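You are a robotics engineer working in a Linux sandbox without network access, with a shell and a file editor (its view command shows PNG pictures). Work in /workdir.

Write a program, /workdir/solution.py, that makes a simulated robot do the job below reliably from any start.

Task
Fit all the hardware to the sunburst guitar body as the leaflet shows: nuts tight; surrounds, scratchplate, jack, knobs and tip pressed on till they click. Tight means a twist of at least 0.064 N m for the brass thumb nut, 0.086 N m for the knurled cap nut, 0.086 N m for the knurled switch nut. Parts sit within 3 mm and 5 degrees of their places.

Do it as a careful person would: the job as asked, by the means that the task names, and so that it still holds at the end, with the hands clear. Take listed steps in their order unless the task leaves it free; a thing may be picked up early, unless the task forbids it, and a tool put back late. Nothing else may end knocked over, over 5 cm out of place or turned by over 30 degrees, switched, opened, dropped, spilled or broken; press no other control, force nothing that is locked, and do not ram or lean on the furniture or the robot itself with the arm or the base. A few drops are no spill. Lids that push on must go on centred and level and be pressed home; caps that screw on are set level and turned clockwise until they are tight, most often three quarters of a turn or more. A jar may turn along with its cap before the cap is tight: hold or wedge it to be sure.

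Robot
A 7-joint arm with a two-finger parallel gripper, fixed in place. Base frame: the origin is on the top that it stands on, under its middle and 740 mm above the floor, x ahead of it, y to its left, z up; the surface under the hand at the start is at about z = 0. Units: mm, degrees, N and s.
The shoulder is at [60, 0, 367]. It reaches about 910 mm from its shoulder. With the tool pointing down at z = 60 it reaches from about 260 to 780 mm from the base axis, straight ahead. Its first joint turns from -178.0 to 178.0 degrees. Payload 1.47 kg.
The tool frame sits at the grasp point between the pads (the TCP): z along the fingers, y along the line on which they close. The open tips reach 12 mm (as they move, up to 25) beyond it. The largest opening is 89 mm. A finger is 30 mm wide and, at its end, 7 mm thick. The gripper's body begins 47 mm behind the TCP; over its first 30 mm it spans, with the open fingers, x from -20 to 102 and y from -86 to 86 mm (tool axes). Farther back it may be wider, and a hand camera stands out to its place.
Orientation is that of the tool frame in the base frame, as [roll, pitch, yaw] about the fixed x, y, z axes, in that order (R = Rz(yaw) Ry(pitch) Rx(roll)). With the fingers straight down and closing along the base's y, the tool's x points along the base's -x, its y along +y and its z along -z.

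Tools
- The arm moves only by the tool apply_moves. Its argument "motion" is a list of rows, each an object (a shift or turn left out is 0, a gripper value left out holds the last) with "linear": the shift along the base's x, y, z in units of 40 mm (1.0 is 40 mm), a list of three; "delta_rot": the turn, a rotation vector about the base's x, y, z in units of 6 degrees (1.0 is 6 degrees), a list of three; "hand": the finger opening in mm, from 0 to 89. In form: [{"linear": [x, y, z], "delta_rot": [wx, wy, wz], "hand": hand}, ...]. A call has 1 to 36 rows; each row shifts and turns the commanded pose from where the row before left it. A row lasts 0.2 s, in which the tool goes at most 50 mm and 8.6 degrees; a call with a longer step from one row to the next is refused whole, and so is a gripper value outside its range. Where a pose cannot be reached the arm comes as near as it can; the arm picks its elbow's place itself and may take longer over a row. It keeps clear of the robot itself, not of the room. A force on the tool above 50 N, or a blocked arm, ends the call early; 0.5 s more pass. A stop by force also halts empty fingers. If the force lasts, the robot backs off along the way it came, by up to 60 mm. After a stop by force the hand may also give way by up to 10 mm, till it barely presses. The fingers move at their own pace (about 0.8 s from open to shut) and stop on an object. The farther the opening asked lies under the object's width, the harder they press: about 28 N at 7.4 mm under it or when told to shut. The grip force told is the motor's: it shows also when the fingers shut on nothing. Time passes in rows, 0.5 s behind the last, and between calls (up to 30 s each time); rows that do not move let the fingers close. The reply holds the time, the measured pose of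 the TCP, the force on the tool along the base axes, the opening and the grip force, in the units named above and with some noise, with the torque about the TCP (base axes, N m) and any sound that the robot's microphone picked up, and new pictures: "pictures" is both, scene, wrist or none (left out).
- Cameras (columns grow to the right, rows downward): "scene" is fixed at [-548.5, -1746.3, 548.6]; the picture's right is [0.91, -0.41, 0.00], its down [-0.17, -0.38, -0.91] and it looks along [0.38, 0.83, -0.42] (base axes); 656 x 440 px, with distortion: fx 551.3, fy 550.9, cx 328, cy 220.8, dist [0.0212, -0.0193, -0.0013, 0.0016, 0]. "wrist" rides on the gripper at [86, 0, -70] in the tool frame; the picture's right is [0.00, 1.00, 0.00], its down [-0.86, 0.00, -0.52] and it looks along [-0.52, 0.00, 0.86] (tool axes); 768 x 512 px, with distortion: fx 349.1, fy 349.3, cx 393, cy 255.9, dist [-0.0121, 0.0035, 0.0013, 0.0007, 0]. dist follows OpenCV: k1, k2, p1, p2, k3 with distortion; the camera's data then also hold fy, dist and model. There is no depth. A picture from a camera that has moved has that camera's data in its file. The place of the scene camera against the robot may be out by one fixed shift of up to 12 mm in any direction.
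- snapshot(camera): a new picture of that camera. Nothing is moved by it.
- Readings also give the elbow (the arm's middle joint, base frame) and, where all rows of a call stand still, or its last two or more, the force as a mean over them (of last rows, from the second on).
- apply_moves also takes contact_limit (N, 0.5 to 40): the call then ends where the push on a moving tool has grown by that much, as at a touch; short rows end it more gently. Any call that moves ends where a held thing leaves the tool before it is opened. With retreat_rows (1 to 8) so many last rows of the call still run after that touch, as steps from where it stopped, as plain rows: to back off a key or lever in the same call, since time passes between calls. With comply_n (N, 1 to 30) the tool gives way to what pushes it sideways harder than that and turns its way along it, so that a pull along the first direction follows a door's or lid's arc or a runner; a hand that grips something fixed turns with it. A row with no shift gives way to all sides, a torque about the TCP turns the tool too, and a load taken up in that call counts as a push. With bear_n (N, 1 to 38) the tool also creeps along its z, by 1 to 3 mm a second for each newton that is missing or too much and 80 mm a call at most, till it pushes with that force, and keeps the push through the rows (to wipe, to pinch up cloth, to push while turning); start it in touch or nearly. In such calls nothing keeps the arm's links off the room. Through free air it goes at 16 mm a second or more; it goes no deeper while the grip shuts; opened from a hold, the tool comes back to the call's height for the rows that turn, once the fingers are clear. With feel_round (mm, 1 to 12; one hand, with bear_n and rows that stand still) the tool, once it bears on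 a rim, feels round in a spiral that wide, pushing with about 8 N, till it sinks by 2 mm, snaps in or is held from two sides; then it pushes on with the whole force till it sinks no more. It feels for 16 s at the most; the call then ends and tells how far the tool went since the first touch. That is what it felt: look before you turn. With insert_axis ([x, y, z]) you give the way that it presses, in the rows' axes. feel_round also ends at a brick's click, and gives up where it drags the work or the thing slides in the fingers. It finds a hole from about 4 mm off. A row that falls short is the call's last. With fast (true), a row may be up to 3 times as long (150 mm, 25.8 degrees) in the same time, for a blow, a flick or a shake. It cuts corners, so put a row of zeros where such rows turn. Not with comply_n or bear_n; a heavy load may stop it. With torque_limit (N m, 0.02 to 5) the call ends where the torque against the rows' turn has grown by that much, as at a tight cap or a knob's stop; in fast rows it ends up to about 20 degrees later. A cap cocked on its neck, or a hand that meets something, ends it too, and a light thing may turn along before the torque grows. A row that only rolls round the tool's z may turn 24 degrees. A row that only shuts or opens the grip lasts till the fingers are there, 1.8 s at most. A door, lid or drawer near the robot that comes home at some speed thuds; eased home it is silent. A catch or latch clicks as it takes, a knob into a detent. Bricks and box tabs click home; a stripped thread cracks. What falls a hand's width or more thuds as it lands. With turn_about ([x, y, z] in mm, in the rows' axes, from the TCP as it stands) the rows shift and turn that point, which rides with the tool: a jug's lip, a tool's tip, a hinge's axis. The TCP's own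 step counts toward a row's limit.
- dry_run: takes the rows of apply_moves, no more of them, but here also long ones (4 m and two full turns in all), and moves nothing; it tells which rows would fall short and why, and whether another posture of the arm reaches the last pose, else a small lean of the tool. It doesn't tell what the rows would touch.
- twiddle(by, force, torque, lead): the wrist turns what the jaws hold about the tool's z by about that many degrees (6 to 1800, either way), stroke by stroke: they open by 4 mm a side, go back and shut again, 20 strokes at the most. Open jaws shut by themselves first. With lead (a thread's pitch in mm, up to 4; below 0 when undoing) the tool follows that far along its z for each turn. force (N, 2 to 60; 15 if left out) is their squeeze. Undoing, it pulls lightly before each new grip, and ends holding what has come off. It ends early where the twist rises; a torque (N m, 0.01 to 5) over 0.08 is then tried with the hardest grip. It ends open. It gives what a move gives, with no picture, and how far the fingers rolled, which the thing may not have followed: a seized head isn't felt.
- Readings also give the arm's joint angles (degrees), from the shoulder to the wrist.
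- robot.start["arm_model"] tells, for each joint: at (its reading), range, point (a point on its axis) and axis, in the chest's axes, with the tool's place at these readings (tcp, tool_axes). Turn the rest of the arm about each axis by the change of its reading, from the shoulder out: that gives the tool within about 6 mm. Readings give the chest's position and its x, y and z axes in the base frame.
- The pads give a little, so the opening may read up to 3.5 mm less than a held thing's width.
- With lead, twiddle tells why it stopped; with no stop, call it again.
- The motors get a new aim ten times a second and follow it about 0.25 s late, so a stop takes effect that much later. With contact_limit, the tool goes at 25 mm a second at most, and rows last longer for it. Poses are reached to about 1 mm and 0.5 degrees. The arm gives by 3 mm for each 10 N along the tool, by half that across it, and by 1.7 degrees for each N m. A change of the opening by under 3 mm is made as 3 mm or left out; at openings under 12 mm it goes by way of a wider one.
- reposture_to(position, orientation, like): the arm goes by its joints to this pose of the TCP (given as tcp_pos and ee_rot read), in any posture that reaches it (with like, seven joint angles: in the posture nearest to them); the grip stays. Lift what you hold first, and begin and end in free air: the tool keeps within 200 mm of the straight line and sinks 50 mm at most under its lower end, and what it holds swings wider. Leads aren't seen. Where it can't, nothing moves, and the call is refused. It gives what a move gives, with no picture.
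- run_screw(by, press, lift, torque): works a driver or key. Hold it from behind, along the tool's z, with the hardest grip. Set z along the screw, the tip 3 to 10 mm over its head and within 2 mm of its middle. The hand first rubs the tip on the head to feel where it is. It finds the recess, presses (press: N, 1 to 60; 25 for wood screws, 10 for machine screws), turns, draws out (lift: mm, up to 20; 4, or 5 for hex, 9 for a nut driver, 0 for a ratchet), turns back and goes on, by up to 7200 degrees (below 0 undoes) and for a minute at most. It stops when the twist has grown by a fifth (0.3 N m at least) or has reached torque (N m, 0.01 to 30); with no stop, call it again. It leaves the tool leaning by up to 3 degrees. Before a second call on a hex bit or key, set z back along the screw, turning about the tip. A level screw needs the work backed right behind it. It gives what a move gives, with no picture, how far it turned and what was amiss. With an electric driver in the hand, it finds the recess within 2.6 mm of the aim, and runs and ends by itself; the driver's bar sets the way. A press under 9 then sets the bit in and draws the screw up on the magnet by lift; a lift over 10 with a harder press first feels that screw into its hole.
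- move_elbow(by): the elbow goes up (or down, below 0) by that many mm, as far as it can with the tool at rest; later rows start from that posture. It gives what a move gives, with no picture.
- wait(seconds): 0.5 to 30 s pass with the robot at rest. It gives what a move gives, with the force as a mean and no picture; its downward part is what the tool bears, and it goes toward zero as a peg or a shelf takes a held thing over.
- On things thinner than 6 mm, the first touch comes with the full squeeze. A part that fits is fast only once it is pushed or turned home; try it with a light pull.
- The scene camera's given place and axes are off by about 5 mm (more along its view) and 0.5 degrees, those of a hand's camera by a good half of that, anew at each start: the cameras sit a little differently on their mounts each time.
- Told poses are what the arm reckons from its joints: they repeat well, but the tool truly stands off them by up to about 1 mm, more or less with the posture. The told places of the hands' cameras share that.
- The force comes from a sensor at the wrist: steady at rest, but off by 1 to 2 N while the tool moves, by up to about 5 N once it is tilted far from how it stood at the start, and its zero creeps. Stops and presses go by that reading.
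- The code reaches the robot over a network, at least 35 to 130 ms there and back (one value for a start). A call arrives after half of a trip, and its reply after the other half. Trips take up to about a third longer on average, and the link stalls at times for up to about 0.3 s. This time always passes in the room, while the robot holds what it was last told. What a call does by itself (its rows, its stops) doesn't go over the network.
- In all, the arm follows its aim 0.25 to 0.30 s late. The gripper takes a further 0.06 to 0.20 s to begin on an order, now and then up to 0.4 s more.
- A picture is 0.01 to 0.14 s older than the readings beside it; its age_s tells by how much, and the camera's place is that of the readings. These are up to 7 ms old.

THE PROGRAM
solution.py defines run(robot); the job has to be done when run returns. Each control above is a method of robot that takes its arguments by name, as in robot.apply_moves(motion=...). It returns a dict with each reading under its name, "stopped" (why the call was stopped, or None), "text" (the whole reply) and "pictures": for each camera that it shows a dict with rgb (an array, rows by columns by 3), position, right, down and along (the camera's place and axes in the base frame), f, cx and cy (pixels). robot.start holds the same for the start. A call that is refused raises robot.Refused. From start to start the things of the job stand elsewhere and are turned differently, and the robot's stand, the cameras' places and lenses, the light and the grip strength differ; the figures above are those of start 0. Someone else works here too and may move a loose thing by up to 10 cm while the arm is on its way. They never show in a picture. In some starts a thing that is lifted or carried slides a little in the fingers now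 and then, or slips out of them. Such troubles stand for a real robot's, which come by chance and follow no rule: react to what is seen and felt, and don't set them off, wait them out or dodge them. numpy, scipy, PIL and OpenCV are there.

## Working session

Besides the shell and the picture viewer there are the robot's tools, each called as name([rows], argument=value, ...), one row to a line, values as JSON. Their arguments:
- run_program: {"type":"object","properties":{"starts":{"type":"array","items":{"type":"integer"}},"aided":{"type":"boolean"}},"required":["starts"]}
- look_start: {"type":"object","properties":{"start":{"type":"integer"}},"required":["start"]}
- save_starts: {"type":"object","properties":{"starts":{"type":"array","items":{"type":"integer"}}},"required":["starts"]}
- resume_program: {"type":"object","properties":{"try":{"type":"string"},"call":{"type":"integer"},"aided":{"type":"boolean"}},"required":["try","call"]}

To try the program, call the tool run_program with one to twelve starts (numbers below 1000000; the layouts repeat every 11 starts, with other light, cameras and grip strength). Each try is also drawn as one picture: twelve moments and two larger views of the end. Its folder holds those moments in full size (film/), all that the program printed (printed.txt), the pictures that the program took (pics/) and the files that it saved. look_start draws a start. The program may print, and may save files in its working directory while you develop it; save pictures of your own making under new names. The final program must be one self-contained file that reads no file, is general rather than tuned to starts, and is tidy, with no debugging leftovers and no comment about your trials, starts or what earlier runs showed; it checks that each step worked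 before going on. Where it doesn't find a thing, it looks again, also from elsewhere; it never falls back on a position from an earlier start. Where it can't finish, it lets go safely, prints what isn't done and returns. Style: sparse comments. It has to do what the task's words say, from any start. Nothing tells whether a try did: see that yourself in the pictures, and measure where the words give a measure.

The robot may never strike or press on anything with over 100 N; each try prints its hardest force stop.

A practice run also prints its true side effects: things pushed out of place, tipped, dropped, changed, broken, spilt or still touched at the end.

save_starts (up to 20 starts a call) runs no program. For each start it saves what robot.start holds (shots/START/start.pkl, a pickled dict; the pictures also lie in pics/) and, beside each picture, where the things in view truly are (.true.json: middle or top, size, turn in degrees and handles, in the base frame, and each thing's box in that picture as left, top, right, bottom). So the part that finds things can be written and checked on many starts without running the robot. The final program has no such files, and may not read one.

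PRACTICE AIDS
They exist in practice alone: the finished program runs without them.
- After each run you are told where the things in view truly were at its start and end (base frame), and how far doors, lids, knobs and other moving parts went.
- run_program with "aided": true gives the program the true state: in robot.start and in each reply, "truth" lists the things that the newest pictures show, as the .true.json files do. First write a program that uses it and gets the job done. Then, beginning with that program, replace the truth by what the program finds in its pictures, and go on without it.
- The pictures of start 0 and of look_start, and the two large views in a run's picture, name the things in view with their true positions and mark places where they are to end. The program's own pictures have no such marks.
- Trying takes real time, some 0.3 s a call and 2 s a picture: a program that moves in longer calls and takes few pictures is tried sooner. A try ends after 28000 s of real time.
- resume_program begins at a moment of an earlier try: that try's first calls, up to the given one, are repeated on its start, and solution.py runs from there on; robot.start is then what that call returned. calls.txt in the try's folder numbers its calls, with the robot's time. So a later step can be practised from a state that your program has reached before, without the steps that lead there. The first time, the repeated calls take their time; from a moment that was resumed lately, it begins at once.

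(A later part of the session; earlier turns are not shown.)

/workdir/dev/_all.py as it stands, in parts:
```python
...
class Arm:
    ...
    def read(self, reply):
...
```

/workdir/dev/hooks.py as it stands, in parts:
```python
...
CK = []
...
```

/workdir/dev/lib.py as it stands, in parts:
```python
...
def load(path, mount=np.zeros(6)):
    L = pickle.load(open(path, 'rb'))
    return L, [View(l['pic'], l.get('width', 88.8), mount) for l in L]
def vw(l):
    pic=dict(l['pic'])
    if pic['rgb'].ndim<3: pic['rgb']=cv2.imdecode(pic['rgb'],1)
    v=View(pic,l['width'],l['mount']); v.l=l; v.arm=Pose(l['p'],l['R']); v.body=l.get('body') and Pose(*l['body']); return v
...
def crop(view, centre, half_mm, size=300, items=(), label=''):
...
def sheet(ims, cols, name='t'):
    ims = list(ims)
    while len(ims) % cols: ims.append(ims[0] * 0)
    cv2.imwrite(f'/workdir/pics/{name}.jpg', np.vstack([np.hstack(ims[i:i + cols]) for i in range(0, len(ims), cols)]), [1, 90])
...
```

run_program(starts=[0,1,2,3,7,10], aided=true)

```text
start 0: the program ran to its end; ended at 2010 s after 632 calls; force stops 1, the hardest at 50 N; side effects: none; picture: runs/030_start0/film.png
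truly, at the start (base frame, mm): guitar bridge middle [36.0, -245.0, 7.0], turned 120.0 degrees; guitar tailpiece middle [370.0, -140.0, 7.0], turned -91.0 degrees; nickel humbucker middle [291.0, 432.0, 13.0], turned 80.0 degrees; blue block battery middle [528.0, -243.0, 9.0], turned 82.0 degrees; black switch washer middle [313.0, -304.0, 18.0], turned -90.0 degrees; brass thumb nut middle [283.0, -239.0, 13.0], turned -81.0 degrees; knurled cap nut middle [261.0, -200.0, 23.0], turned -90.0 degrees; brass thumb nut middle [210.0, -280.0, 13.0], turned -93.0 degrees; knurled cap nut middle [246.0, -272.0, 16.0], turned -85.0 degrees; cream pickup surround middle [470.0, 500.0, 4.0], turned 28.0 degrees; cream scratchplate middle [451.0, -272.0, 7.0], turned 104.0 degrees; knurled switch nut middle [330.0, -199.0, 17.0], turned -86.0 degrees; amber switch tip middle [524.0, -305.0, 6.0], turned -138.0 degrees; gold volume knob middle [459.0, -293.0, 21.0], turned 173.0 degrees; gold volume knob middle [265.0, -151.0, 8.0], turned 129.0 degrees; black tone knob middle [552.0, -139.0, 8.0], turned -115.0 degrees
truly, at the end (base frame, mm): guitar bridge middle [334.0, 162.0, 61.0], turned -90.0 degrees; guitar tailpiece middle [334.0, 207.0, 54.0], turned -90.0 degrees; nickel humbucker middle [335.0, 27.0, 42.0], turned 90.0 degrees; black humbucker middle [335.0, 118.0, 49.0], turned -89.0 degrees; blue block battery middle [528.0, -243.0, 9.0], turned 82.0 degrees; black switch washer middle [313.0, -304.0, 18.0], turned -90.0 degrees; brass thumb nut middle [371.0, 162.0, 51.0], turned -65.0 degrees; knurled cap nut middle [293.0, 207.0, 67.0], turned -18.0 degrees; brass thumb nut middle [297.0, 162.0, 51.0], turned 46.0 degrees; knurled cap nut middle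 [375.0, 208.0, 67.0], turned 74.0 degrees; cream pickup surround middle [335.0, 115.0, 56.0], turned -89.0 degrees; cream pickup surround middle [334.0, 71.0, 53.0], turned -87.0 degrees; cream scratchplate middle [451.0, -272.0, 7.0], turned 104.0 degrees; knurled switch nut middle [330.0, -199.0, 17.0], turned -86.0 degrees; gold volume knob middle [459.0, -293.0, 21.0], turned 173.0 degrees; gold volume knob middle [265.0, -151.0, 8.0], turned 129.0 degrees
Stopped: a part has moved.
Not fitted: surround, surround, jack, battery, scratchplate, washer, switch nut, gold knob, gold knob, black knob, black knob, tip.

start 1: the program ran to its end; ended at 633 s after 232 calls; force stops 1, the hardest at 67 N; side effects: none; picture: runs/030_start1/film.png
truly, at the start (base frame, mm): guitar bridge middle [205.0, -130.0, 7.0], turned -88.0 degrees; guitar tailpiece middle [360.0, -165.0, 7.0], turned 89.0 degrees; blue block battery middle [405.0, -396.0, 9.0], turned -112.0 degrees; knurled cap nut middle [249.0, -249.0, 19.0], turned -102.0 degrees; brass thumb nut middle [151.0, -290.0, 13.0], turned -103.0 degrees; knurled cap nut middle [217.0, -286.0, 16.0], turned -114.0 degrees; cream pickup surround middle [505.0, 427.0, 4.0], turned -58.0 degrees; cream scratchplate middle [518.0, -228.0, 7.0], turned 132.0 degrees; knurled switch nut middle [295.0, -229.0, 14.0], turned -79.0 degrees; amber switch tip middle [409.0, -116.0, 6.0], turned -67.0 degrees; gold volume knob middle [336.0, -387.0, 8.0], turned -106.0 degrees; gold volume knob middle [266.0, -178.0, 18.0], turned 87.0 degrees; black tone knob middle [368.0, -219.0, 8.0], turned -25.0 degrees; black tone knob middle [427.0, -328.0, 8.0], turned -58.0 degrees; round jack cup middle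 [396.0, -267.0, 11.0], turned -20.0 degrees; guitar body leaflet middle [546.0, 110.0, 133.0], turned -90.0 degrees
truly, at the end (base frame, mm): guitar bridge middle [205.0, -130.0, 7.0], turned -88.0 degrees; guitar tailpiece middle [360.0, -165.0, 7.0], turned 89.0 degrees; blue block battery middle [405.0, -396.0, 9.0], turned -112.0 degrees; brass thumb nut middle [237.0, 156.0, 54.0], turned -179.0 degrees; knurled cap nut middle [249.0, -249.0, 19.0], turned -102.0 degrees; brass thumb nut middle [311.0, 159.0, 51.0], turned -5.0 degrees; knurled cap nut middle [217.0, -286.0, 16.0], turned -114.0 degrees; cream pickup surround middle [505.0, 427.0, 4.0], turned -58.0 degrees; cream pickup surround middle [50.0, 294.0, 4.0], turned -169.0 degrees; cream scratchplate middle [518.0, -228.0, 7.0], turned 132.0 degrees; knurled switch nut middle [295.0, -229.0, 14.0], turned -79.0 degrees; gold volume knob middle [336.0, -387.0, 8.0], turned -106.0 degrees; gold volume knob middle [266.0, -178.0, 18.0], turned 87.0 degrees; black tone knob middle [368.0, -219.0, 8.0], turned -25.0 degrees; black tone knob middle [427.0, -328.0, 8.0], turned -58.0 degrees; round jack cup middle [396.0, -267.0, 11.0], turned -20.0 degrees
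Stopped: the place of the thumb nut is out of reach.
Not fitted: thumb nut, tailpiece, bridge, cap nut, cap nut, black pickup, nickel pickup, surround, surround, jack, battery, scratchplate, washer, switch nut, gold knob, gold knob, black knob, black knob, tip.

start 2: the program ran to its end; ended at 1901 s after 636 calls; force stops 2, the hardest at 50 N; side effects: none; picture: runs/030_start2/film.png
truly, at the start (base frame, mm): guitar bridge middle [580.0, -50.0, 7.0], turned -49.0 degrees; guitar tailpiece middle [367.0, 14.0, 7.0], turned -90.0 degrees; nickel humbucker middle [183.0, 563.0, 13.0], turned -166.0 degrees; black humbucker middle [274.0, 681.0, 13.0], turned 120.0 degrees; blue block battery middle [496.0, 9.0, 9.0], turned 6.0 degrees; black switch washer middle [313.0, -154.0, 18.0], turned -90.0 degrees; knurled cap nut middle [253.0, -87.0, 16.0], turned -106.0 degrees; brass thumb nut middle [199.0, -135.0, 13.0], turned -87.0 degrees; knurled cap nut middle [257.0, -127.0, 16.0], turned -97.0 degrees; cream scratchplate middle [470.0, -168.0, 7.0], turned 138.0 degrees; knurled switch nut middle [300.0, -68.0, 14.0], turned -94.0 degrees; amber switch tip middle [144.0, -127.0, 6.0], turned -165.0 degrees; gold volume knob middle [528.0, -62.0, 8.0], turned 23.0 degrees; gold volume knob middle [369.0, -241.0, 8.0], turned 86.0 degrees; black tone knob middle [489.0, -125.0, 8.0], turned 26.0 degrees; black tone knob middle [344.0, -94.0, 18.0], turned 94.0 degrees
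truly, at the end (base frame, mm): guitar bridge middle [334.0, 312.0, 61.0], turned 90.0 degrees; guitar tailpiece middle [334.0, 358.0, 55.0], turned -90.0 degrees; nickel humbucker middle [335.0, 178.0, 42.0], turned 89.0 degrees; black humbucker middle [334.0, 268.0, 42.0], turned 90.0 degrees; blue block battery middle [496.0, 9.0, 9.0], turned 6.0 degrees; black switch washer middle [313.0, -154.0, 18.0], turned -90.0 degrees; brass thumb nut middle [372.0, 312.0, 51.0], turned -71.0 degrees; knurled cap nut middle [375.0, 358.0, 67.0], turned 88.0 degrees; brass thumb nut middle [298.0, 312.0, 51.0], turned 105.0 degrees; knurled cap nut middle [293.0, 358.0, 67.0], turned 48.0 degrees; cream pickup surround middle [335.0, 268.0, 50.0], turned 90.0 degrees; cream pickup surround middle [404.0, 551.0, 4.0], turned -179.0 degrees; cream scratchplate middle [470.0, -168.0, 7.0], turned 138.0 degrees; knurled switch nut middle [300.0, -68.0, 14.0], turned -94.0 degrees; amber switch tip middle [144.0, -127.0, 6.0], turned -165.0 degrees; gold volume knob middle [528.0, -62.0, 8.0], turned 23.0 degrees
Stopped: the fingers met something above the surround.
Not fitted: surround, surround, jack, battery, scratchplate, washer, switch nut, gold knob, gold knob, black knob, black knob, tip.

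start 3: the program ran to its end; ended at 2159 s after 749 calls; force stops 1, the hardest at 50 N; side effects: none; picture: runs/030_start3/film.png
truly, at the start (base frame, mm): guitar bridge middle [230.0, -130.0, 7.0], turned 68.0 degrees; guitar tailpiece middle [320.0, 128.0, 7.0], turned -45.0 degrees; black humbucker middle [-145.0, 383.0, 13.0], turned -22.0 degrees; blue block battery middle [484.0, 258.0, 9.0], turned 116.0 degrees; black switch washer middle [401.0, -29.0, 18.0], turned -45.0 degrees; brass thumb nut middle [340.0, -89.0, 13.0], turned -41.0 degrees; knurled cap nut middle [354.0, -42.0, 16.0], turned -62.0 degrees; cream pickup surround middle [-264.0, 354.0, 4.0], turned 80.0 degrees; cream scratchplate middle [527.0, 75.0, 7.0], turned 167.0 degrees; knurled switch nut middle [327.0, 65.0, 14.0], turned -45.0 degrees; amber switch tip middle [471.0, 196.0, 6.0], turned 65.0 degrees; gold volume knob middle [481.0, 143.0, 8.0], turned -28.0 degrees; gold volume knob middle [239.0, -38.0, 21.0], turned 45.0 degrees; black tone knob middle [427.0, -68.0, 8.0], turned 138.0 degrees; black tone knob middle [351.0, 23.0, 18.0], turned -160.0 degrees; round jack cup middle [369.0, 103.0, 21.0], turned 17.0 degrees
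truly, at the end (base frame, mm): guitar bridge middle [85.0, 315.0, 61.0], turned 136.0 degrees; guitar tailpiece middle [52.0, 347.0, 55.0], turned -44.0 degrees; nickel humbucker middle [181.0, 222.0, 42.0], turned -44.0 degrees; black humbucker middle [131.0, 300.0, 53.0], turned -44.0 degrees; blue block battery middle [484.0, 258.0, 9.0], turned 116.0 degrees; black switch washer middle [401.0, -29.0, 18.0], turned -45.0 degrees; brass thumb nut middle [111.0, 341.0, 51.0], turned 71.0 degrees; knurled cap nut middle [81.0, 376.0, 67.0], turned 123.0 degrees; brass thumb nut middle [59.0, 288.0, 51.0], turned 10.0 degrees; knurled cap nut middle [24.0, 318.0, 67.0], turned 83.0 degrees; cream pickup surround middle [244.0, -223.0, 4.0], turned -50.0 degrees; cream pickup surround middle [131.0, 299.0, 49.0], turned -44.0 degrees; cream scratchplate middle [527.0, 75.0, 7.0], turned 167.0 degrees; knurled switch nut middle [327.0, 65.0, 14.0], turned -45.0 degrees; gold volume knob middle [481.0, 143.0, 8.0], turned -28.0 degrees; gold volume knob middle [239.0, -38.0, 21.0], turned 45.0 degrees
Stopped: the surround does not go onto its seat.
Not fitted: surround, surround, jack, battery, scratchplate, washer, switch nut, gold knob, gold knob, black knob, black knob, tip.

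start 7: the program ran to its end; ended at 1621 s after 559 calls; force stops 7, the hardest at 64 N; side effects: none; picture: runs/030_start7/film.png
truly, at the start (base frame, mm): guitar bridge middle [205.0, -82.0, 7.0], turned -87.0 degrees; guitar tailpiece middle [618.0, -120.0, 7.0], turned 53.0 degrees; blue block battery middle [405.0, -93.0, 9.0], turned -104.0 degrees; black switch washer middle [313.0, -254.0, 18.0], turned -90.0 degrees; brass thumb nut middle [209.0, -174.0, 13.0], turned -121.0 degrees; knurled cap nut middle [352.0, -160.0, 16.0], turned -76.0 degrees; knurled cap nut middle [294.0, -206.0, 16.0], turned -74.0 degrees; cream pickup surround middle [336.0, 457.0, 4.0], turned 25.0 degrees; cream scratchplate middle [462.0, -241.0, 7.0], turned -112.0 degrees; knurled switch nut middle [279.0, -146.0, 14.0], turned -83.0 degrees; amber switch tip middle [482.0, -76.0, 6.0], turned 67.0 degrees; gold volume knob middle [239.0, -60.0, 12.0], turned -175.0 degrees; gold volume knob middle [354.0, -241.0, 21.0], turned 133.0 degrees; black tone knob middle [160.0, -230.0, 8.0], turned -156.0 degrees; black tone knob middle [311.0, -99.0, 8.0], turned 91.0 degrees; round jack cup middle [458.0, -259.0, 24.0], turned 54.0 degrees
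truly, at the end (base frame, mm): guitar bridge middle [334.0, 211.0, 61.0], turned 91.0 degrees; guitar tailpiece middle [334.0, 258.0, 54.0], turned -90.0 degrees; nickel humbucker middle [334.0, 77.0, 42.0], turned 90.0 degrees; black humbucker middle [334.0, 167.0, 42.0], turned -90.0 degrees; blue block battery middle [405.0, -93.0, 9.0], turned -104.0 degrees; black switch washer middle [313.0, -254.0, 18.0], turned -90.0 degrees; brass thumb nut middle [371.0, 212.0, 51.0], turned -1.0 degrees; knurled cap nut middle [375.0, 258.0, 67.0], turned -52.0 degrees; cream pickup surround middle [336.0, 613.0, 4.0], turned -57.0 degrees; cream pickup surround middle [336.0, 457.0, 4.0], turned 25.0 degrees; cream scratchplate middle [462.0, -241.0, 7.0], turned -112.0 degrees; knurled switch nut middle [279.0, -146.0, 14.0], turned -83.0 degrees; gold volume knob middle [239.0, -60.0, 12.0], turned -175.0 degrees; gold volume knob middle [354.0, -241.0, 21.0], turned 133.0 degrees; black tone knob middle [160.0, -230.0, 8.0], turned -156.0 degrees; black tone knob middle [311.0, -99.0, 8.0], turned 91.0 degrees
Stopped: the way is barred.
Not fitted: surround, surround, jack, battery, scratchplate, washer, switch nut, gold knob, gold knob, black knob, black knob, tip.

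start 10: the program ran to its end; ended at 2305 s after 4076 calls; force stops 0; side effects: none; picture: runs/030_start10/film.png
truly, at the start (base frame, mm): guitar bridge middle [521.0, 278.0, 7.0], turned 3.0 degrees; guitar tailpiece middle [258.0, 133.0, 7.0], turned -39.0 degrees; nickel humbucker middle [-214.0, 531.0, 13.0], turned -42.0 degrees; black humbucker middle [-191.0, 232.0, 13.0], turned 64.0 degrees; blue block battery middle [342.0, 198.0, 9.0], turned 46.0 degrees; black switch washer middle [366.0, 6.0, 18.0], turned -45.0 degrees; cream pickup surround middle [-151.0, 620.0, 4.0], turned -118.0 degrees; cream scratchplate middle [429.0, 158.0, 7.0], turned -48.0 degrees; knurled switch nut middle [334.0, 97.0, 14.0], turned -75.0 degrees; amber switch tip middle [394.0, 5.0, 19.0], turned 2.0 degrees; gold volume knob middle [230.0, 143.0, 12.0], turned 52.0 degrees; gold volume knob middle [486.0, 7.0, 8.0], turned -135.0 degrees; black tone knob middle [472.0, 72.0, 8.0], turned -90.0 degrees; black tone knob middle [439.0, 238.0, 8.0], turned -1.0 degrees; round jack cup middle [508.0, 103.0, 11.0], turned -119.0 degrees; purple plug middle [469.0, -63.0, 10.0], turned 162.0 degrees
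truly, at the end (base frame, mm): guitar bridge middle [51.0, 350.0, 61.0], turned 135.0 degrees; guitar tailpiece middle [19.0, 384.0, 55.0], turned -45.0 degrees; nickel humbucker middle [-214.0, 531.0, 13.0], turned -42.0 degrees; black humbucker middle [-191.0, 232.0, 13.0], turned 64.0 degrees; blue block battery middle [342.0, 198.0, 9.0], turned 46.0 degrees; black switch washer middle [366.0, 6.0, 18.0], turned -45.0 degrees; brass thumb nut middle [77.0, 377.0, 51.0], turned -176.0 degrees; knurled cap nut middle [48.0, 412.0, 67.0], turned 23.0 degrees; brass thumb nut middle [25.0, 324.0, 51.0], turned -178.0 degrees; knurled cap nut middle [-10.0, 354.0, 67.0], turned 128.0 degrees; cream pickup surround middle [-151.0, 620.0, 4.0], turned -118.0 degrees; cream scratchplate middle [429.0, 158.0, 7.0], turned -48.0 degrees; knurled switch nut middle [334.0, 97.0, 14.0], turned -75.0 degrees; gold volume knob middle [230.0, 143.0, 12.0], turned 52.0 degrees; gold volume knob middle [486.0, 7.0, 8.0], turned -135.0 degrees; black tone knob middle [472.0, 72.0, 8.0], turned -90.0 degrees
Stopped: the way is barred.
Not fitted: black pickup, nickel pickup, surround, surround, jack, battery, scratchplate, washer, switch nut, gold knob, gold knob, black knob, black knob, tip.
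```

```bash
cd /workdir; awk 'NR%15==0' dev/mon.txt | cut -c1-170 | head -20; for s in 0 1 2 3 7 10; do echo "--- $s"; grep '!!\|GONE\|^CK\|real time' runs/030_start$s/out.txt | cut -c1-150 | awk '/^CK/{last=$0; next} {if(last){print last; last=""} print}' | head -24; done
```

```text
07:35:52 Mem:            3984        2099        1706          13         404        1885 load 0.41 374/6.1 364/6.1 357/5.9 348/6.6 341/7.4 319/14.1 19/0.2 15/0.4 15/0.4 
07:40:53 Mem:            3984        2756        1154          13         300        1228 load 0.54 464/14.0 461/15.9 457/13.3 455/13.7 436/16.4 433/12.1 18/0.2 15/0.2 15
07:45:53 Mem:            3984        2757        1209          13         244        1227 load 0.19 467/9.5 461/9.8 457/7.6 455/7.9 436/9.6 433/7.0 19/0.2 15/0.1 15/0.1 1
07:50:54 Mem:            3984        2329        1611          13         270        1655 load 0.09 463/8.0 457/5.8 455/6.6 436/7.5 433/5.6 18/0.2 15/0.1 15/0.1 15/0.1 15
07:55:54 Mem:            3984        2326        1681          13         200        1658 load 0.25 463/6.2 457/4.7 455/5.1 436/7.0 433/4.5 18/0.2 15/0.1 15/0.2 15/0.1 15
08:00:54 Mem:            3984        2308        1726          13         147        1676 load 0.01 463/5.2 457/3.8 455/4.3 436/5.7 433/3.6 17/0.2 15/0.1 15/0.1 15/0.1 15
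08:05:54 Mem:            3984        1949        1972          13         292        2035 load 0.26 463/4.9 458/4.1 436/4.9 434/3.7 17/0.2 15/0.1 15/0.1 15/0.1 15/0.1 11/
08:10:55 Mem:            3984        1942        2006          13         265        2042 load 2.94 463/8.0 459/7.6 436/7.1 434/9.4 17/0.2 15/0.1 15/0.3 15/0.1 15/0.1 11/
08:15:56 Mem:            3984        1510        2433          13         273        2474 load 1.59 459/14.8 437/10.1 434/14.0 16/0.2 15/0.5 15/0.1 15/0.1 11/0.2 5/0.0 4/
08:20:56 Mem:            3984        1522        2454          13         241        2462 load 1.44 459/21.5 437/12.7 436/13.5 16/0.2 15/0.7 15/0.1 15/0.1 11/0.2 5/0.0 4/
08:25:57 Mem:            3984         748        3194          13         273        3235 load 0.81 459/27.1 15/0.1 14/0.2 11/0.2 5/0.0 4/0.0 4/0.0 3/0.0 3/0.0 3/0.0 2/0.
08:30:57 Mem:            3984         330        3677          13         202        3654 load 0.15 13/0.2 11/0.2 5/0.0 4/0.0 3/0.0 2/0.0 2/0.0 1/0.0 1/0.0 0/0.0 0/0.0 0/
08:35:58 Mem:            3984         282        3784          13          84        3702 load 0.04 13/0.2 11/0.2 5/0.0 4/0.0 3/0.0 3/0.0 2/0.0 1/0.0 1/0.0 0/0.0 0/0.0 0/
08:40:59 Mem:            3984         276        3795          13          73        3707 load 0.00 13/0.2 11/0.2 5/0.0 4/0.0 3/0.0 3/0.0 2/0.0 1/0.0 1/0.0 0/0.0 0/0.0 0/
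08:45:59 Mem:            3984         276        3795          13          71        3707 load 0.02 13/0.2 11/0.2 5/0.0 4/0.0 3/0.0 3/0.0 2/0.0 1/0.0 1/0.0 0/0.0 0/0.0 0/
08:50:59 Mem:            3984         277        3795          13          71        3707 load 0.00 13/0.2 11/0.2 5/0.0 4/0.0 3/0.0 3/0.0 2/0.0 1/0.0 1/0.0 0/0.0 0/0.0 0/
08:56:00 Mem:            3984         277        3795          13          71        3707 load 0.00 13/0.2 11/0.2 5/0.0 4/0.0 3/0.0 3/0.0 2/0.0 1/0.0 1/0.0 0/0.0 0/0.0 0/
09:01:00 Mem:            3984         277        3795          13          71        3707 load 0.00 13/0.2 11/0.2 5/0.0 4/0.0 3/0.0 3/0.0 2/0.0 1/0.0 1/0.0 0/0.0 0/0.0 0/
09:06:00 Mem:            3984         279        3791          13          75        3705 load 0.01 13/0.2 11/0.2 5/0.0 4/0.0 3/0.0 3/0.0 2/0.0 1/0.0 1/0.0 0/0.0 0/0.0 0/
09:11:00 Mem:            3984         279        3791          13          75        3705 load 0.00 13/0.2 11/0.2 5/0.0 4/0.0 3/0.0 3/0.0 2/0.0 1/0.0 1/0.0 0/0.0 0/0.0 0/
--- 0
CK n=8 t=1374.9 call=413 real=1741 cpu=64
  !! mount t1442 v103: the surround is not home and fast
  !! mount t1626 v128: the surround is not home and fast
  !! take t1714 v138: the fingers missed the surround
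  !! take t1810 v144: the fingers missed the surround
  !! drag t1833 v149: a part has moved
  !! drag t1913 v154: a part has moved
  !! drag t1973 v159: a part has moved
real time 3217
--- 1
CK n=1 t=394.9 call=133 real=508 cpu=53
  !! gap t494 v49: the guitar body is not where it was
  !! leave t554 v59: the thumb nut is stuck
  !! make_room t579 v65: the place of the thumb nut is out of reach
  !! make_room t592 v67: the place of the thumb nut is out of reach
  !! make_room t603 v69: the place of the thumb nut is out of reach
  !! make_room t615 v71: the place of the thumb nut is out of reach
  !! make_room t627 v73: the place of the thumb nut is out of reach
real time 733
--- 2
CK n=8 t=1455.3 call=467 real=1712 cpu=85
  !! mount t1643 v116: the surround is not home and fast
  !! take t1708 v126: the fingers met something above the surround
  !! take t1745 v129: the fingers met something above the surround
  !! take t1784 v132: the fingers met something above the surround
  !! take t1823 v135: the fingers met something above the surround
  !! take t1861 v138: the fingers met something above the surround
  !! take t1895 v141: the fingers met something above the surround
real time 2272
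--- 3
CK n=8 t=1442.9 call=448 real=1744 cpu=69
  !! mount t1579 v107: the surround is not home and fast
  !! take t1694 v117: the fingers missed the surround
  !! take t1746 v120: the fingers missed the surround
  !! mount t1942 v137: the surround is not home and fast
  inspect v146 surround GONE
  !! drag t1989 v146: a part has moved
  !! aim t2042 v155: the surround has turned in the fingers
  !! insert t2126 v167: the surround does not go onto its seat
real time 2814
--- 7
CK n=1 t=379.7 call=128 real=498 cpu=50
  inspect v44 thumb nut GONE
CK n=8 t=1437.2 call=464 real=1652 cpu=71
  !! take t1452 v108: the way is barred
  !! take t1478 v113: the way is barred
  !! take t1505 v118: the way is barred
  !! take t1532 v123: the way is barred
  !! take t1558 v128: the way is barred
  !! take t1586 v133: the way is barred
  !! take t1612 v138: the way is barred
real time 1801
--- 10
CK n=3 t=780.2 call=249 real=871 cpu=66
  !! aim t830 v65: the guitar body is not where it was
  !! insert t912 v77: the bridge does not go onto its seat
  !! insert t994 v89: the bridge does not go onto its seat
  !! insert t1076 v101: the bridge does not go onto its seat
CK n=6 t=1673.5 call=560 real=1964 cpu=92
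  !! take t1691 v127: the way is barred
  !! take t1794 v132: the way is barred
  !! take t1895 v137: the way is barred
  !! take t1994 v142: the way is barred
  !! take t2093 v147: the way is barred
  !! take t2194 v152: the way is barred
  !! take t2297 v157: the way is barred
real time 2865
```

```bash
cd /workdir; sed -n '/CK n=6/,/v128/p' runs/030_start0/out.txt | cut -c1-190 | head -50
```

```text
CK n=6 t=1259.4 call=355 real=1625 cpu=61
== black pickup
  inspect v79 black pickup [-260.4 -139.9   12.9] t0 s0.56 [true-est [ 0.4 -0.6  0.1] t0]
  take black pickup lean 0>0 roll -59 bite 7.5 w38.0 miss [0.5 0.  0. ]
  aim v81 held [ 0.8 -0.5 40.9] t0.3 s0.47 [true-est [ 0.  -0.8 -0.5] t1] body [-0.2 -0.3] 0.15 s0.59
  aim v82 held [ 1.3 -0.5 40.6] t0.3 s0.50 [true-est [ 0.5 -1.7 -1.3] t0] body [-0.5 -0.4] 0.13 s0.49
  insert off [-0.2  0.8  1.5] F[-0.1  0.2  1.1] clicks 0
  gap v83 0.5 [true-est [ 0.7 -1.1  0.1] t0]
CK n=7 t=1305.1 call=380 real=1667 cpu=62
== nickel pickup
  inspect v86 nickel pickup [-314.4  -43.3   12.7] t0 s0.45 [true-est [ 0.5 -1.1  0.3] t0]
  take nickel pickup lean 0>0 roll -72 bite 6.5 w38.0 miss [-0.2  0.   0. ]
  aim v88 held [-0.3 -0.4 41.1] t0.1 s0.47 [true-est [-0.1 -0.4  0.1] t0] body [-0.9 -0.7] 0.34 s0.53
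  aim v89 held [ 0.2 -0.7 41. ] t0.1 s0.53 [true-est [ 0.2 -1.5 -0.7] t0] body [-1.2 -0.7] 0.41 s0.47
  insert off [2.  0.9 0.1] F[0.9 0.2 6.2] clicks 0
  gap v93 2.1 [true-est [ 2.  -1.   0.3] t0]
CK n=8 t=1374.9 call=413 real=1741 cpu=64
== surround
  inspect v96 surround [-382.5  135.6    4. ] t0 s0.66 [true-est [ 0.7 -1.   0. ] t0]
  take surround lean 0>0 roll 68 bite 6.0 w46.0 miss [-0.3  0.   0.2]
  aim v98 held [ 0.9 -0.6 24.3] t0.2 s0.65 [true-est [ 0.6 -1.2 -0.5] t0] body [-0.5 -0.6] 0.07 s0.45
  aim v99 held [ 1.3 -0.7 23.9] t0.2 s0.68 [true-est [ 0.2 -1.9 -0.5] t0] body [-0.6 -0.9] 0.01 s0.42
  insert off [0.1 0.6 2.3] F[0.4 1.1 1.6] clicks 0
  press clicks 0 stages [(4, 9.4, 0), (15, 8.7, 0), (25, 6.2, 0), (31, 2.5, 0)]
  gap v103 None [true-est [-7.3 46.8 73. ] t79]
  !! mount t1442 v103: the surround is not home and fast
  spot_guitar [ 0.1 -0.9 45. ] 0.2
  look_about v109 [-0.6 -0.9  0. ] missing ['surround']
== surround
  inspect v112 surround [-397.7 -129.9    4. ] t0 s0.61 [true-est [ 0.7 -0.4  0. ] t0]
  take surround lean 0>0 roll 89 bite 6.0 w46.0 miss [0.2 0.  1.1]
  aim v114 held [ 2.1 -0.3 26. ] t0.2 s0.47 [true-est [ 0.6 -1.5 -1.6] t0] body [-0.4 -0.4] 0.25 s0.40
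  aim v115 held [ 2.1 -0.7 25.8] t0.4 s0.48 [true-est [ 0.6 -1.7 -1.7] t0] body [-0.5 -0.2] 0.27 s0.35
  insert off [-0.2  0.7  2.9] F[ 0.1  0.9 -0.2] clicks 0
  press clicks 0 stages [(4, 9.5, 0), (15, 9.3, 0), (22, 8.6, 0), (34, 0.4, 0)]
  gap v119 6.0 [true-est [ 3.8 -1.3  7. ] t18]
  press clicks 0 stages [(4, 9.5, 0), (15, 9.3, 0), (22, 8.6, 0), (34, 0.4, 0), (4, 15.5, 0), (15, 8.1, 0), (22, 9.2, 0), (30, 8.4, 0)]
  gap v123 10.3 [true-est [ 4.7 -1.   7. ] t17]
  press clicks 0 stages [(4, 9.5, 0), (15, 9.3, 0), (22, 8.6, 0), (34, 0.4, 0), (4, 15.5, 0), (15, 8.1, 0), (22, 9.2, 0), (30, 8.4, 0), (4, 16.2, 0), (15, 7.5, 0), (17, 7.4, 0), (36, 7.9, 0)
  gap v124 1.2 [true-est [ 4.7 -1.3  7. ] t17]
  press clicks 0 stages [(4, 9.5, 0), (15, 9.3, 0), (22, 8.6, 0), (34, 0.4, 0), (4, 15.5, 0), (15, 8.1, 0), (22, 9.2, 0), (30, 8.4, 0), (4, 16.2, 0), (15, 7.5, 0), (17, 7.4, 0), (36, 7.9, 0)
  gap v128 5.6 [true-est [ 4.5 -1.2  7. ] t17]
```

```bash
cd /workdir && sed -n '/CK n=8/,/v129/p' runs/030_start2/out.txt | cut -c1-190 | head -30; echo; sed -n '/CK n=6/,/v117/p' runs/030_start3/out.txt | cut -c1-190 | head -50
```

```text
CK n=8 t=1455.3 call=467 real=1712 cpu=85
== surround
  inspect v105 surround [-403.3  113.6    4. ] t0 s0.61 [true-est [-0.2  0.6  0. ] t0]
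  take surround lean 20>20 roll 19 bite 5.5 w45.9 miss [0.  0.  0.1]
  lay [-329.7 -249.7    4. ] t0
  inspect v109 surround [-329.6 -249.9    4. ] t0 s0.61 [true-est [-1.1 -0.2  0. ] t0]
  take surround lean 0>0 roll -90 bite 6.0 w45.9 miss [0.3 0.  0.2]
  aim v111 held [-0.3 -0.4 24.6] t0.1 s0.59 [true-est [-0.1  1.  -0. ] t0] body [-0.3 -0.9] 0.18 s0.52
  aim v112 held [-0.1 -0.6 24.3] t0.2 s0.63 [true-est [-0.4  1.8 -0.8] t0] body [-0.8 -1. ] 0.22 s0.49
  insert off [0.2 0.1 2. ] F[-1.3 -0.5 -1.5] clicks 0
  press clicks 0 stages [(4, 9.2, 0), (16, 8.9, 0), (26, 8.8, 0), (38, 6.6, 0)]
  gap v113 1.4 [true-est [-0.6  1.4  1. ] t0]
  press clicks 0 stages [(4, 9.2, 0), (16, 8.9, 0), (26, 8.8, 0), (38, 6.6, 0), (4, 9.4, 0), (16, 9.2, 0), (24, 8.3, 0), (34, 8.5, 0)]
  gap v114 1.3 [true-est [-0.6  1.5  1. ] t0]
  press clicks 0 stages [(4, 9.2, 0), (16, 8.9, 0), (26, 8.8, 0), (38, 6.6, 0), (4, 9.4, 0), (16, 9.2, 0), (24, 8.3, 0), (34, 8.5, 0), (4, 9.0, 0), (16, 9.2, 0), (25, 9.7, 0), (38, 6.9, 0)]
  gap v115 1.4 [true-est [0.7 1.5 1. ] t0]
  press clicks 0 stages [(4, 9.2, 0), (16, 8.9, 0), (26, 8.8, 0), (38, 6.6, 0), (4, 9.4, 0), (16, 9.2, 0), (24, 8.3, 0), (34, 8.5, 0), (4, 9.0, 0), (16, 9.2, 0), (25, 9.7, 0), (38, 6.9, 0), 
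  gap v116 0.9 [true-est [-0.6  1.5  1. ] t0]
  !! mount t1643 v116: the surround is not home and fast
  spot_guitar [ 0.1 -0.3 45. ] 0.2
  look_about v122 [-0.8 -1.   0. ] missing []
== surround
  inspect v125 surround [-0.  -0.3 49. ] t0 s0.59 [true-est [-0.8  1.1  1. ] t0]
  !! take t1708 v126: the fingers met something above the surround
  spot_guitar [ 0.  -0.1 45. ] 0.2
== surround
  !! take t1745 v129: the fingers met something above the surround

CK n=6 t=1263.5 call=356 real=1586 cpu=58
== black pickup
  inspect v76 black pickup [-255.  -117.1   12.9] t0 s0.55 [true-est [ 0.2 -1.3  0.1] t0]
  take black pickup lean 0>0 roll -50 bite 7.5 w38.0 miss [-0.4  0.   0.4]
  aim v78 held [-0.2 -0.1 42.2] t0.2 s0.54 [true-est [ 0.  -0.9 -0.2] t0] body [ 0.4 -1.4] 0.27 s0.65
  aim v79 held [ 0.  -0.3 41.9] t0.5 s0.50 [true-est [ 0.4 -1.6  0.1] t0] body [ 0.1 -1.2] 0.24 s0.62
  insert off [0.8 0.1 0.5] F[ 0.6  0.7 -0.1] clicks 0
  gap v80 -0.5 [true-est [ 0.7 -0.6  0.1] t0]
CK n=7 t=1309.5 call=380 real=1623 cpu=60
== nickel pickup
  inspect v83 nickel pickup [-252.5  -23.3   12.7] t0 s0.49 [true-est [ 0.3 -1.8  0.3] t0]
  take nickel pickup lean 0>0 roll 1 bite 8.2 w38.0 miss [-0.1  0.  -0.4]
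  lay [ 450.8 -269.3   12.7] t0
  spot_guitar [-77.   -4.3  45. ] -0.2
  drag -80 True dragged -77.1
  inspect v90 nickel pickup [ 450.3 -269.    12.7] t0 s0.45 [true-est [-0.5 -0.8  0.3] t0]
  take nickel pickup lean 0>0 roll 90 bite 6.5 w38.0 miss [ 0.   0.  -0.1]
  aim v92 held [-0.   0.2 41.2] t0.4 s0.70 [true-est [ 0.3 -0.5  0.2] t0] body [-76.3  -3.5] -0.29 s0.60
  aim v93 held [-0.3 -0.1 41.1] t0.1 s0.67 [true-est [ 0.3 -1.  -0.1] t0] body [-76.4  -3.8] -0.27 s0.64
  insert off [-0.4  0.   0.3] F[ 1.3 -0.7  0.3] clicks 0
  gap v94 -0.5 [true-est [-0.  -0.7  0.3] t0]
CK n=8 t=1442.9 call=448 real=1744 cpu=69
== surround
  inspect v97 surround [-386.3  -47.6    4. ] t0 s0.72 [true-est [ 0.6 -1.1  0. ] t0]
  take surround lean 0>0 roll -41 bite 6.0 w45.9 miss [-0.7  0.   0.4]
  aim v99 held [-0.6 -0.1 24.4] t0.2 s0.57 [true-est [ 0.8 -0.8  0.3] t0] body [-76.6  -3.9] -0.15 s0.50
  aim v100 held [-0.6 -0.  24.2] t0.3 s0.59 [true-est [ 0.2 -1.1  0.6] t0] body [-76.5  -4. ] -0.15 s0.46
  insert off [-0.3 -0.1  2.1] F[ 0.4  0.  -0.7] clicks 0
  press clicks 0 stages [(4, 9.7, 0), (16, 9.5, 0), (24, 9.6, 0), (35, 9.4, 0)]
  gap v101 1.3 [true-est [ 0.9 -1.8  1. ] t0]
  press clicks 0 stages [(4, 9.7, 0), (16, 9.5, 0), (24, 9.6, 0), (35, 9.4, 0), (4, 9.3, 0), (16, 8.6, 0), (27, 8.9, 0), (35, 8.1, 0)]
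  gap v102 1.4 [true-est [ 0.5 -0.7  1. ] t0]
  press clicks 0 stages [(4, 9.7, 0), (16, 9.5, 0), (24, 9.6, 0), (35, 9.4, 0), (4, 9.3, 0), (16, 8.6, 0), (27, 8.9, 0), (35, 8.1, 0), (4, 9.6, 0), (16, 9.5, 0), (27, 9.3, 0), (32, 8.9, 0)]
  gap v103 1.5 [true-est [ 0.4 -1.2  1. ] t0]
  press clicks 0 stages [(4, 9.7, 0), (16, 9.5, 0), (24, 9.6, 0), (35, 9.4, 0), (4, 9.3, 0), (16, 8.6, 0), (27, 8.9, 0), (35, 8.1, 0), (4, 9.6, 0), (16, 9.5, 0), (27, 9.3, 0), (32, 8.9, 0), 
  gap v107 6.3 [true-est [ 6.6 -0.2  5. ] t13]
  !! mount t1579 v107: the surround is not home and fast
  spot_guitar [-77.4  -4.1  45. ] -0.1
  look_about v113 [-76.5  -4.    0. ] missing []
== surround
  inspect v116 surround [-70.   -3.6  49. ] t0 s0.36 [true-est [-0.4 -0.6  5. ] t13]
  !! take t1694 v117: the fingers missed the surround
```

```bash
cd /workdir && show(){ awk -v a="$2" -v b="$3" '$0~a{f=1} f{print} f&&$0~b{exit}' runs/$1/raw.txt | cut -c1-${4:-210}; }; show 030_start2 'aim v112' 'gap v114'; echo; show 030_start0 'aim v99' 'gap v103' | head -14
```

```text
##   aim v112 held [-0.1 -0.6 24.3] t0.2 s0.63 [true-est [-0.4  1.8 -0.8] t0] body [-0.8 -1. ] 0.22 s0.49
512 t1551 apply 3 [  0.    0.3 -11.8]  {'contact_limit': 6} -> [ 0.1  1.  39.2] [179.9   0.1   0.4] F [-1.  -0.6 -1.2] Mz 0.0 w 45.9  
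513 t1553 apply 9 [ -0.8  -0.5 -16.4]  {'contact_limit': 4.0} -> [ 0.8  0.3 26.3] [-179.9    0.3    0.1] F [-1.3 -0.5 -1.5] Mz -0.01 w 45.9 stopped in row 9: CONTACT 
##   insert off [0.2 0.1 2. ] F[-1.3 -0.5 -1.5] clicks 0
514 t1554 apply 1  55.0  -> [ 2.8  0.1 25.3] [179.9   0.4  -0.2] F [-0.1 -3.9 -2. ] Mz -0.06 w 54.2  
515 t1557 apply 11 [ 0.   0.  54.4]  {'contact_limit': 8} -> [ 0.4 -0.5 79.7] [-179.8    0.3    0.1] F [-1.2 -0.8 -1.8] Mz -0.02 w 54.9  
516 t1558 apply 1  42.0  -> [ 0.7 -0.6 79.9] [-179.8    0.3    0. ] F [-1.1 -0.7 -1.5] Mz -0.01 w 41.9  
517 t1559 repos 0    -> [ 0.2 -0.1 86.8] [179.9   0.    0.4] F [-1.1 -0.9 -1.3] Mz -0.02 w 41.9  [ 45   7   0 147   0  26  44]
518 t1562 apply 10 [  0.1   0.2 -46.1]  {'contact_limit': 6.0} -> [-0.4  0.8 40.7] [179.9   0.1   0.4] F [-1.  -0.7 -0.9] Mz 0.0 w 41.9  
519 t1564 apply 7 [ -0.8  -0.4 -12. ]  {'contact_limit': 4.0} -> [ 0.3  0.4 32.9] [179.9   0.1   0.4] F [-1.4 -0.9 -0.3] Mz -0.01 w 41.9 stopped in row 7: CONTACT 
520 t1567 apply 16 [  0.    0.  -12.4]  {'contact_limit': np.float64(16.0)} -> [-0.  -0.2 32.4] [179.8  -0.1   0.5] F [-1.  -0.6  0.9] Mz -0.01 w 43.1 stopped in row 11: CONTACT 
521 t1568 apply 21 [  0.    0.  -16.8]  {'contact_limit': np.float64(26.1)} -> [-0.  -0.3 32.4] [179.8   0.1   0.5] F [-1.6 -0.4  0.5] Mz -0.02 w 42.5 stops so far: 1, the hardest at 50 N ; stopped in row 6: th
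522 t1574 apply 27 [  0.    0.  -21.2]  {'contact_limit': np.float64(37.5)} -> [ 1.   1.4 29.7] [179.   -0.1   0.1] F [-5.  -0.9 15.2] Mz 0.04 w 46.8 stops so far: 1, the hardest at 50 N ; stopped in row 27: CO
523 t1576 apply 12 [ 0.  0. 57.]  {'contact_limit': 8} -> [ 3.7  0.6 43.1] [179.2   0.3   0.2] F [-1.1 -0.6 -1.3] Mz 0.0 w 41.5 stops so far: 1, the hardest at 50 N ; stopped in row 5: the held thing left the t
524 t1578 apply 9 [ 0.   0.  43.6]  {'contact_limit': 25} -> [ 4.1  0.4 86.3] [178.9  -0.2   0.2] F [-1.5 -0.6 -1.2] Mz 0.0 w 41.5 stops so far: 1, the hardest at 50 N 
##   press clicks 0 stages [(4, 9.2, 0), (16, 8.9, 0), (26, 8.8, 0), (38, 6.6, 0)]
525 t1579 apply 1   {'pictures': 'wrist'} -> [ 4.1  0.5 86. ] [178.9  -0.1   0.2] F [-1.4 -0.6 -1.2] Mz 0.01 w 41.5 stops so far: 1, the hardest at 50 N 
##   gap v113 1.4 [true-est [-0.6  1.4  1. ] t0]
526 t1580 apply 1  42.0  -> [ 3.5 -0.  86. ] [178.9  -0.1   0.2] F [-1.4 -0.6 -1.2] Mz 0.0 w 41.5 stops so far: 1, the hardest at 50 N 
527 t1581 repos 0    -> [-0.4 22.2 86.8] [-180.     0.     0.2] F [-1.5 -1.  -1.2] Mz 0.01 w 41.5 stops so far: 1, the hardest at 50 N [ 43   9  -1 144   0  27  42]
528 t1583 apply 10 [ -0.2  -0.4 -46.1]  {'contact_limit': 6.0} -> [-0.1 22.4 40.6] [180.    0.    0.8] F [-1.2 -0.6 -0.8] Mz -0.01 w 41.5 stops so far: 1, the hardest at 50 N 
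529 t1585 apply 6 [ -0.4  -0.1 -11.9]  {'contact_limit': 4.0} -> [-0.2 21.9 33.1] [180.    0.    0.2] F [-1.1 -0.5 -0.8] Mz -0.01 w 41.5 stops so far: 1, the hardest at 50 N ; stopped in row 6: CONTACT 
530 t1588 apply 16 [  0.    0.  -12.4]  {'contact_limit': np.float64(16.0)} -> [-1.1 22.3 33.4] [179.8   0.3   0.4] F [-1.7 -1.2  3.1] Mz 0.0 w 36.3 stops so far: 1, the hardest at 50 N ; stopped in row 11: CON
531 t1591 apply 21 [  0.    0.  -16.8]  {'contact_limit': np.float64(23.9)} -> [-1.9 22.8 32. ] [179.4   0.2   0.3] F [-1.6 -1.7  3.5] Mz -0.01 w 41.9 stops so far: 2, the hardest at 50 N ; stopped in row 12: t
532 t1596 apply 27 [  0.    0.  -21.2]  {'contact_limit': np.float64(34.5)} -> [-2.7 23.1 32.5] [178.8   0.3   0.3] F [-6.6 -2.2 13.7] Mz -0.2 w 39.1 stops so far: 2, the hardest at 50 N ; stopped in row 24: CO
533 t1599 apply 11 [ 0.   0.  54.2]  {'contact_limit': 8} -> [-2.1 22.3 80.4] [179.4   0.    0.3] F [-0.9 -0.7 -1.5] Mz -0.01 w 41.5 stops so far: 2, the hardest at 50 N 
##   press clicks 0 stages [(4, 9.2, 0), (16, 8.9, 0), (26, 8.8, 0), (38, 6.6, 0), (4, 9.4, 0), (16, 9.2, 0), (24, 8.3, 0), (34, 8.5, 0)]
534 t1600 apply 1   {'pictures': 'wrist'} -> [-1.9 22.1 80.1] [179.4   0.1   0.3] F [-0.8 -0.8 -1.5] Mz -0.01 w 41.5 stops so far: 2, the hardest at 50 N 
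##   gap v114 1.3 [true-est [-0.6  1.5  1. ] t0]

##   aim v99 held [ 1.3 -0.7 23.9] t0.2 s0.68 [true-est [ 0.2 -1.9 -0.5] t0] body [-0.6 -0.9] 0.01 s0.42
432 t1406 apply 3 [ -0.   -0.5 -11.5]  {'contact_limit': 6} -> [ 0.5 -1.1 38.9] [179.7   0.4   0.2] F [-0.3  0.9  0. ] Mz 0.03 w 46.0  
433 t1409 apply 9 [ -0.2  -0.2 -16.5]  {'contact_limit': 4.0} -> [ 0.8 -0.7 26.2] [179.9  -0.2  -0.3] F [0.4 1.1 1.6] Mz 0.02 w 46.0 stopped in row 9: CONTACT 
##   insert off [0.1 0.6 2.3] F[0.4 1.1 1.6] clicks 0
434 t1410 apply 1  55.0  -> [ 2.7 -1.  25.4] [179.8  -0.1  -0.5] F [ 1.2 -2.6 -1. ] Mz 0.0 w 54.4  
435 t1412 apply 11 [ 0.   0.  54.3]  {'contact_limit': 8} -> [ 0.8 -1.1 80.3] [179.9  -0.2  -0.3] F [-0.2  1.   0.2] Mz 0.01 w 54.8  
436 t1414 apply 1  42.0  -> [ 0.8 -1.  80.3] [179.9  -0.2  -0.3] F [-0.2  0.9  0.2] Mz 0.02 w 42.0  
437 t1415 repos 0    -> [ 0.1  0.2 86.5] [179.9  -0.2   0.1] F [-0.2  0.6  0.1] Mz 0.03 w 42.0  [ 24  -7  -1 164  -1  23  24]
438 t1417 apply 10 [ -0.2   0.1 -45.8]  {'contact_limit': 6.0} -> [-0.3 -0.2 40.7] [-179.9    0.3    0.2] F [0.1 0.9 0.2] Mz 0.02 w 42.0  
439 t1419 apply 7 [  0.2  -0.3 -12. ]  {'contact_limit': 4.0} -> [-0.6  0.5 33.1] [179.9  -0.1  -0.3] F [0.  1.3 0.9] Mz 0.03 w 42.0 stopped in row 7: CONTACT 
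440 t1422 apply 16 [  0.    0.  -12.4]  {'contact_limit': np.float64(15.1)} -> [-0.5  0.5 32. ] [179.7   0.   -0.2] F [-0.1  1.4  1.9] Mz 0.03 w 44.8 stopped in row 10: CONTACT 
441 t1425 apply 21 [  0.    0.  -16.8]  {'contact_limit': np.float64(25.1)} -> [ 2.1  0.9 29.7] [179.4   0.   -0.3] F [-0.7 -0.2  6.7] Mz 0.02 w 43.6 stops so far: 1, the hardest at 50 N ; stopped in row 11: th
442 t1429 apply 27 [  0.    0.  -21.2]  {'contact_limit': np.float64(31.3)} -> [ 3.3  0.1 26.1] [179.1  -0.1  -0.6] F [-1.6  0.3  6.6] Mz 0.02 w 42.8 stops so far: 1, the hardest at 50 N ; stopped in row 20: CO
443 t1433 apply 13 [ 0.   0.  60.6]  {'contact_limit': 8} -> [ 1.8  0.4 85.3] [179.7   0.1  -0.1] F [-0.2  0.8 -0.1] Mz 0.03 w 42.4 stops so far: 1, the hardest at 50 N 
```

```bash
cd /workdir && cat > dev/sh.sh <<'E'
show(){ awk -v a="$2" -v b="$3" '$0~a{f=1} f{print} f&&$0~b{exit}' runs/$1/raw.txt | sed "s/'contact_limit': /cl/; s/np.float64//; s/ apply / /; s/\[ */[/g; s/  */ /g" | cut -c1-${4:-200}; }
summ(){ for s in "${@:2}"; do echo "--- $s"; grep '!!\|GONE\|^CK\|real time\|Error' runs/$1_start$s/out.txt | cut -c1-150 | awk '/^CK/{last=$0; next} {if(last){print last; last=""} print}' | head -${N:-16}; done; }
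E
cat >> dev/lib.py <<'E'
def rl(r, s): return pickle.load(open(f'/workdir/runs/{r}_start{s}/log.pkl','rb'))
E
python3 - <<'E'
exec(open('/workdir/dev/lib.py').read())
ims=[]
for s,idx in ((2,(112,113,116)),(0,(99,100,101)),(3,(100,103,105))):
    L=rl('030',s)
    for i in idx:
        v=vw(L[i]); ims.append(crop(v,v.body([0,0,5]),65,400,label=f's{s} v{i}'))
sheet(ims,3)
E
```

```text
(no output)
```

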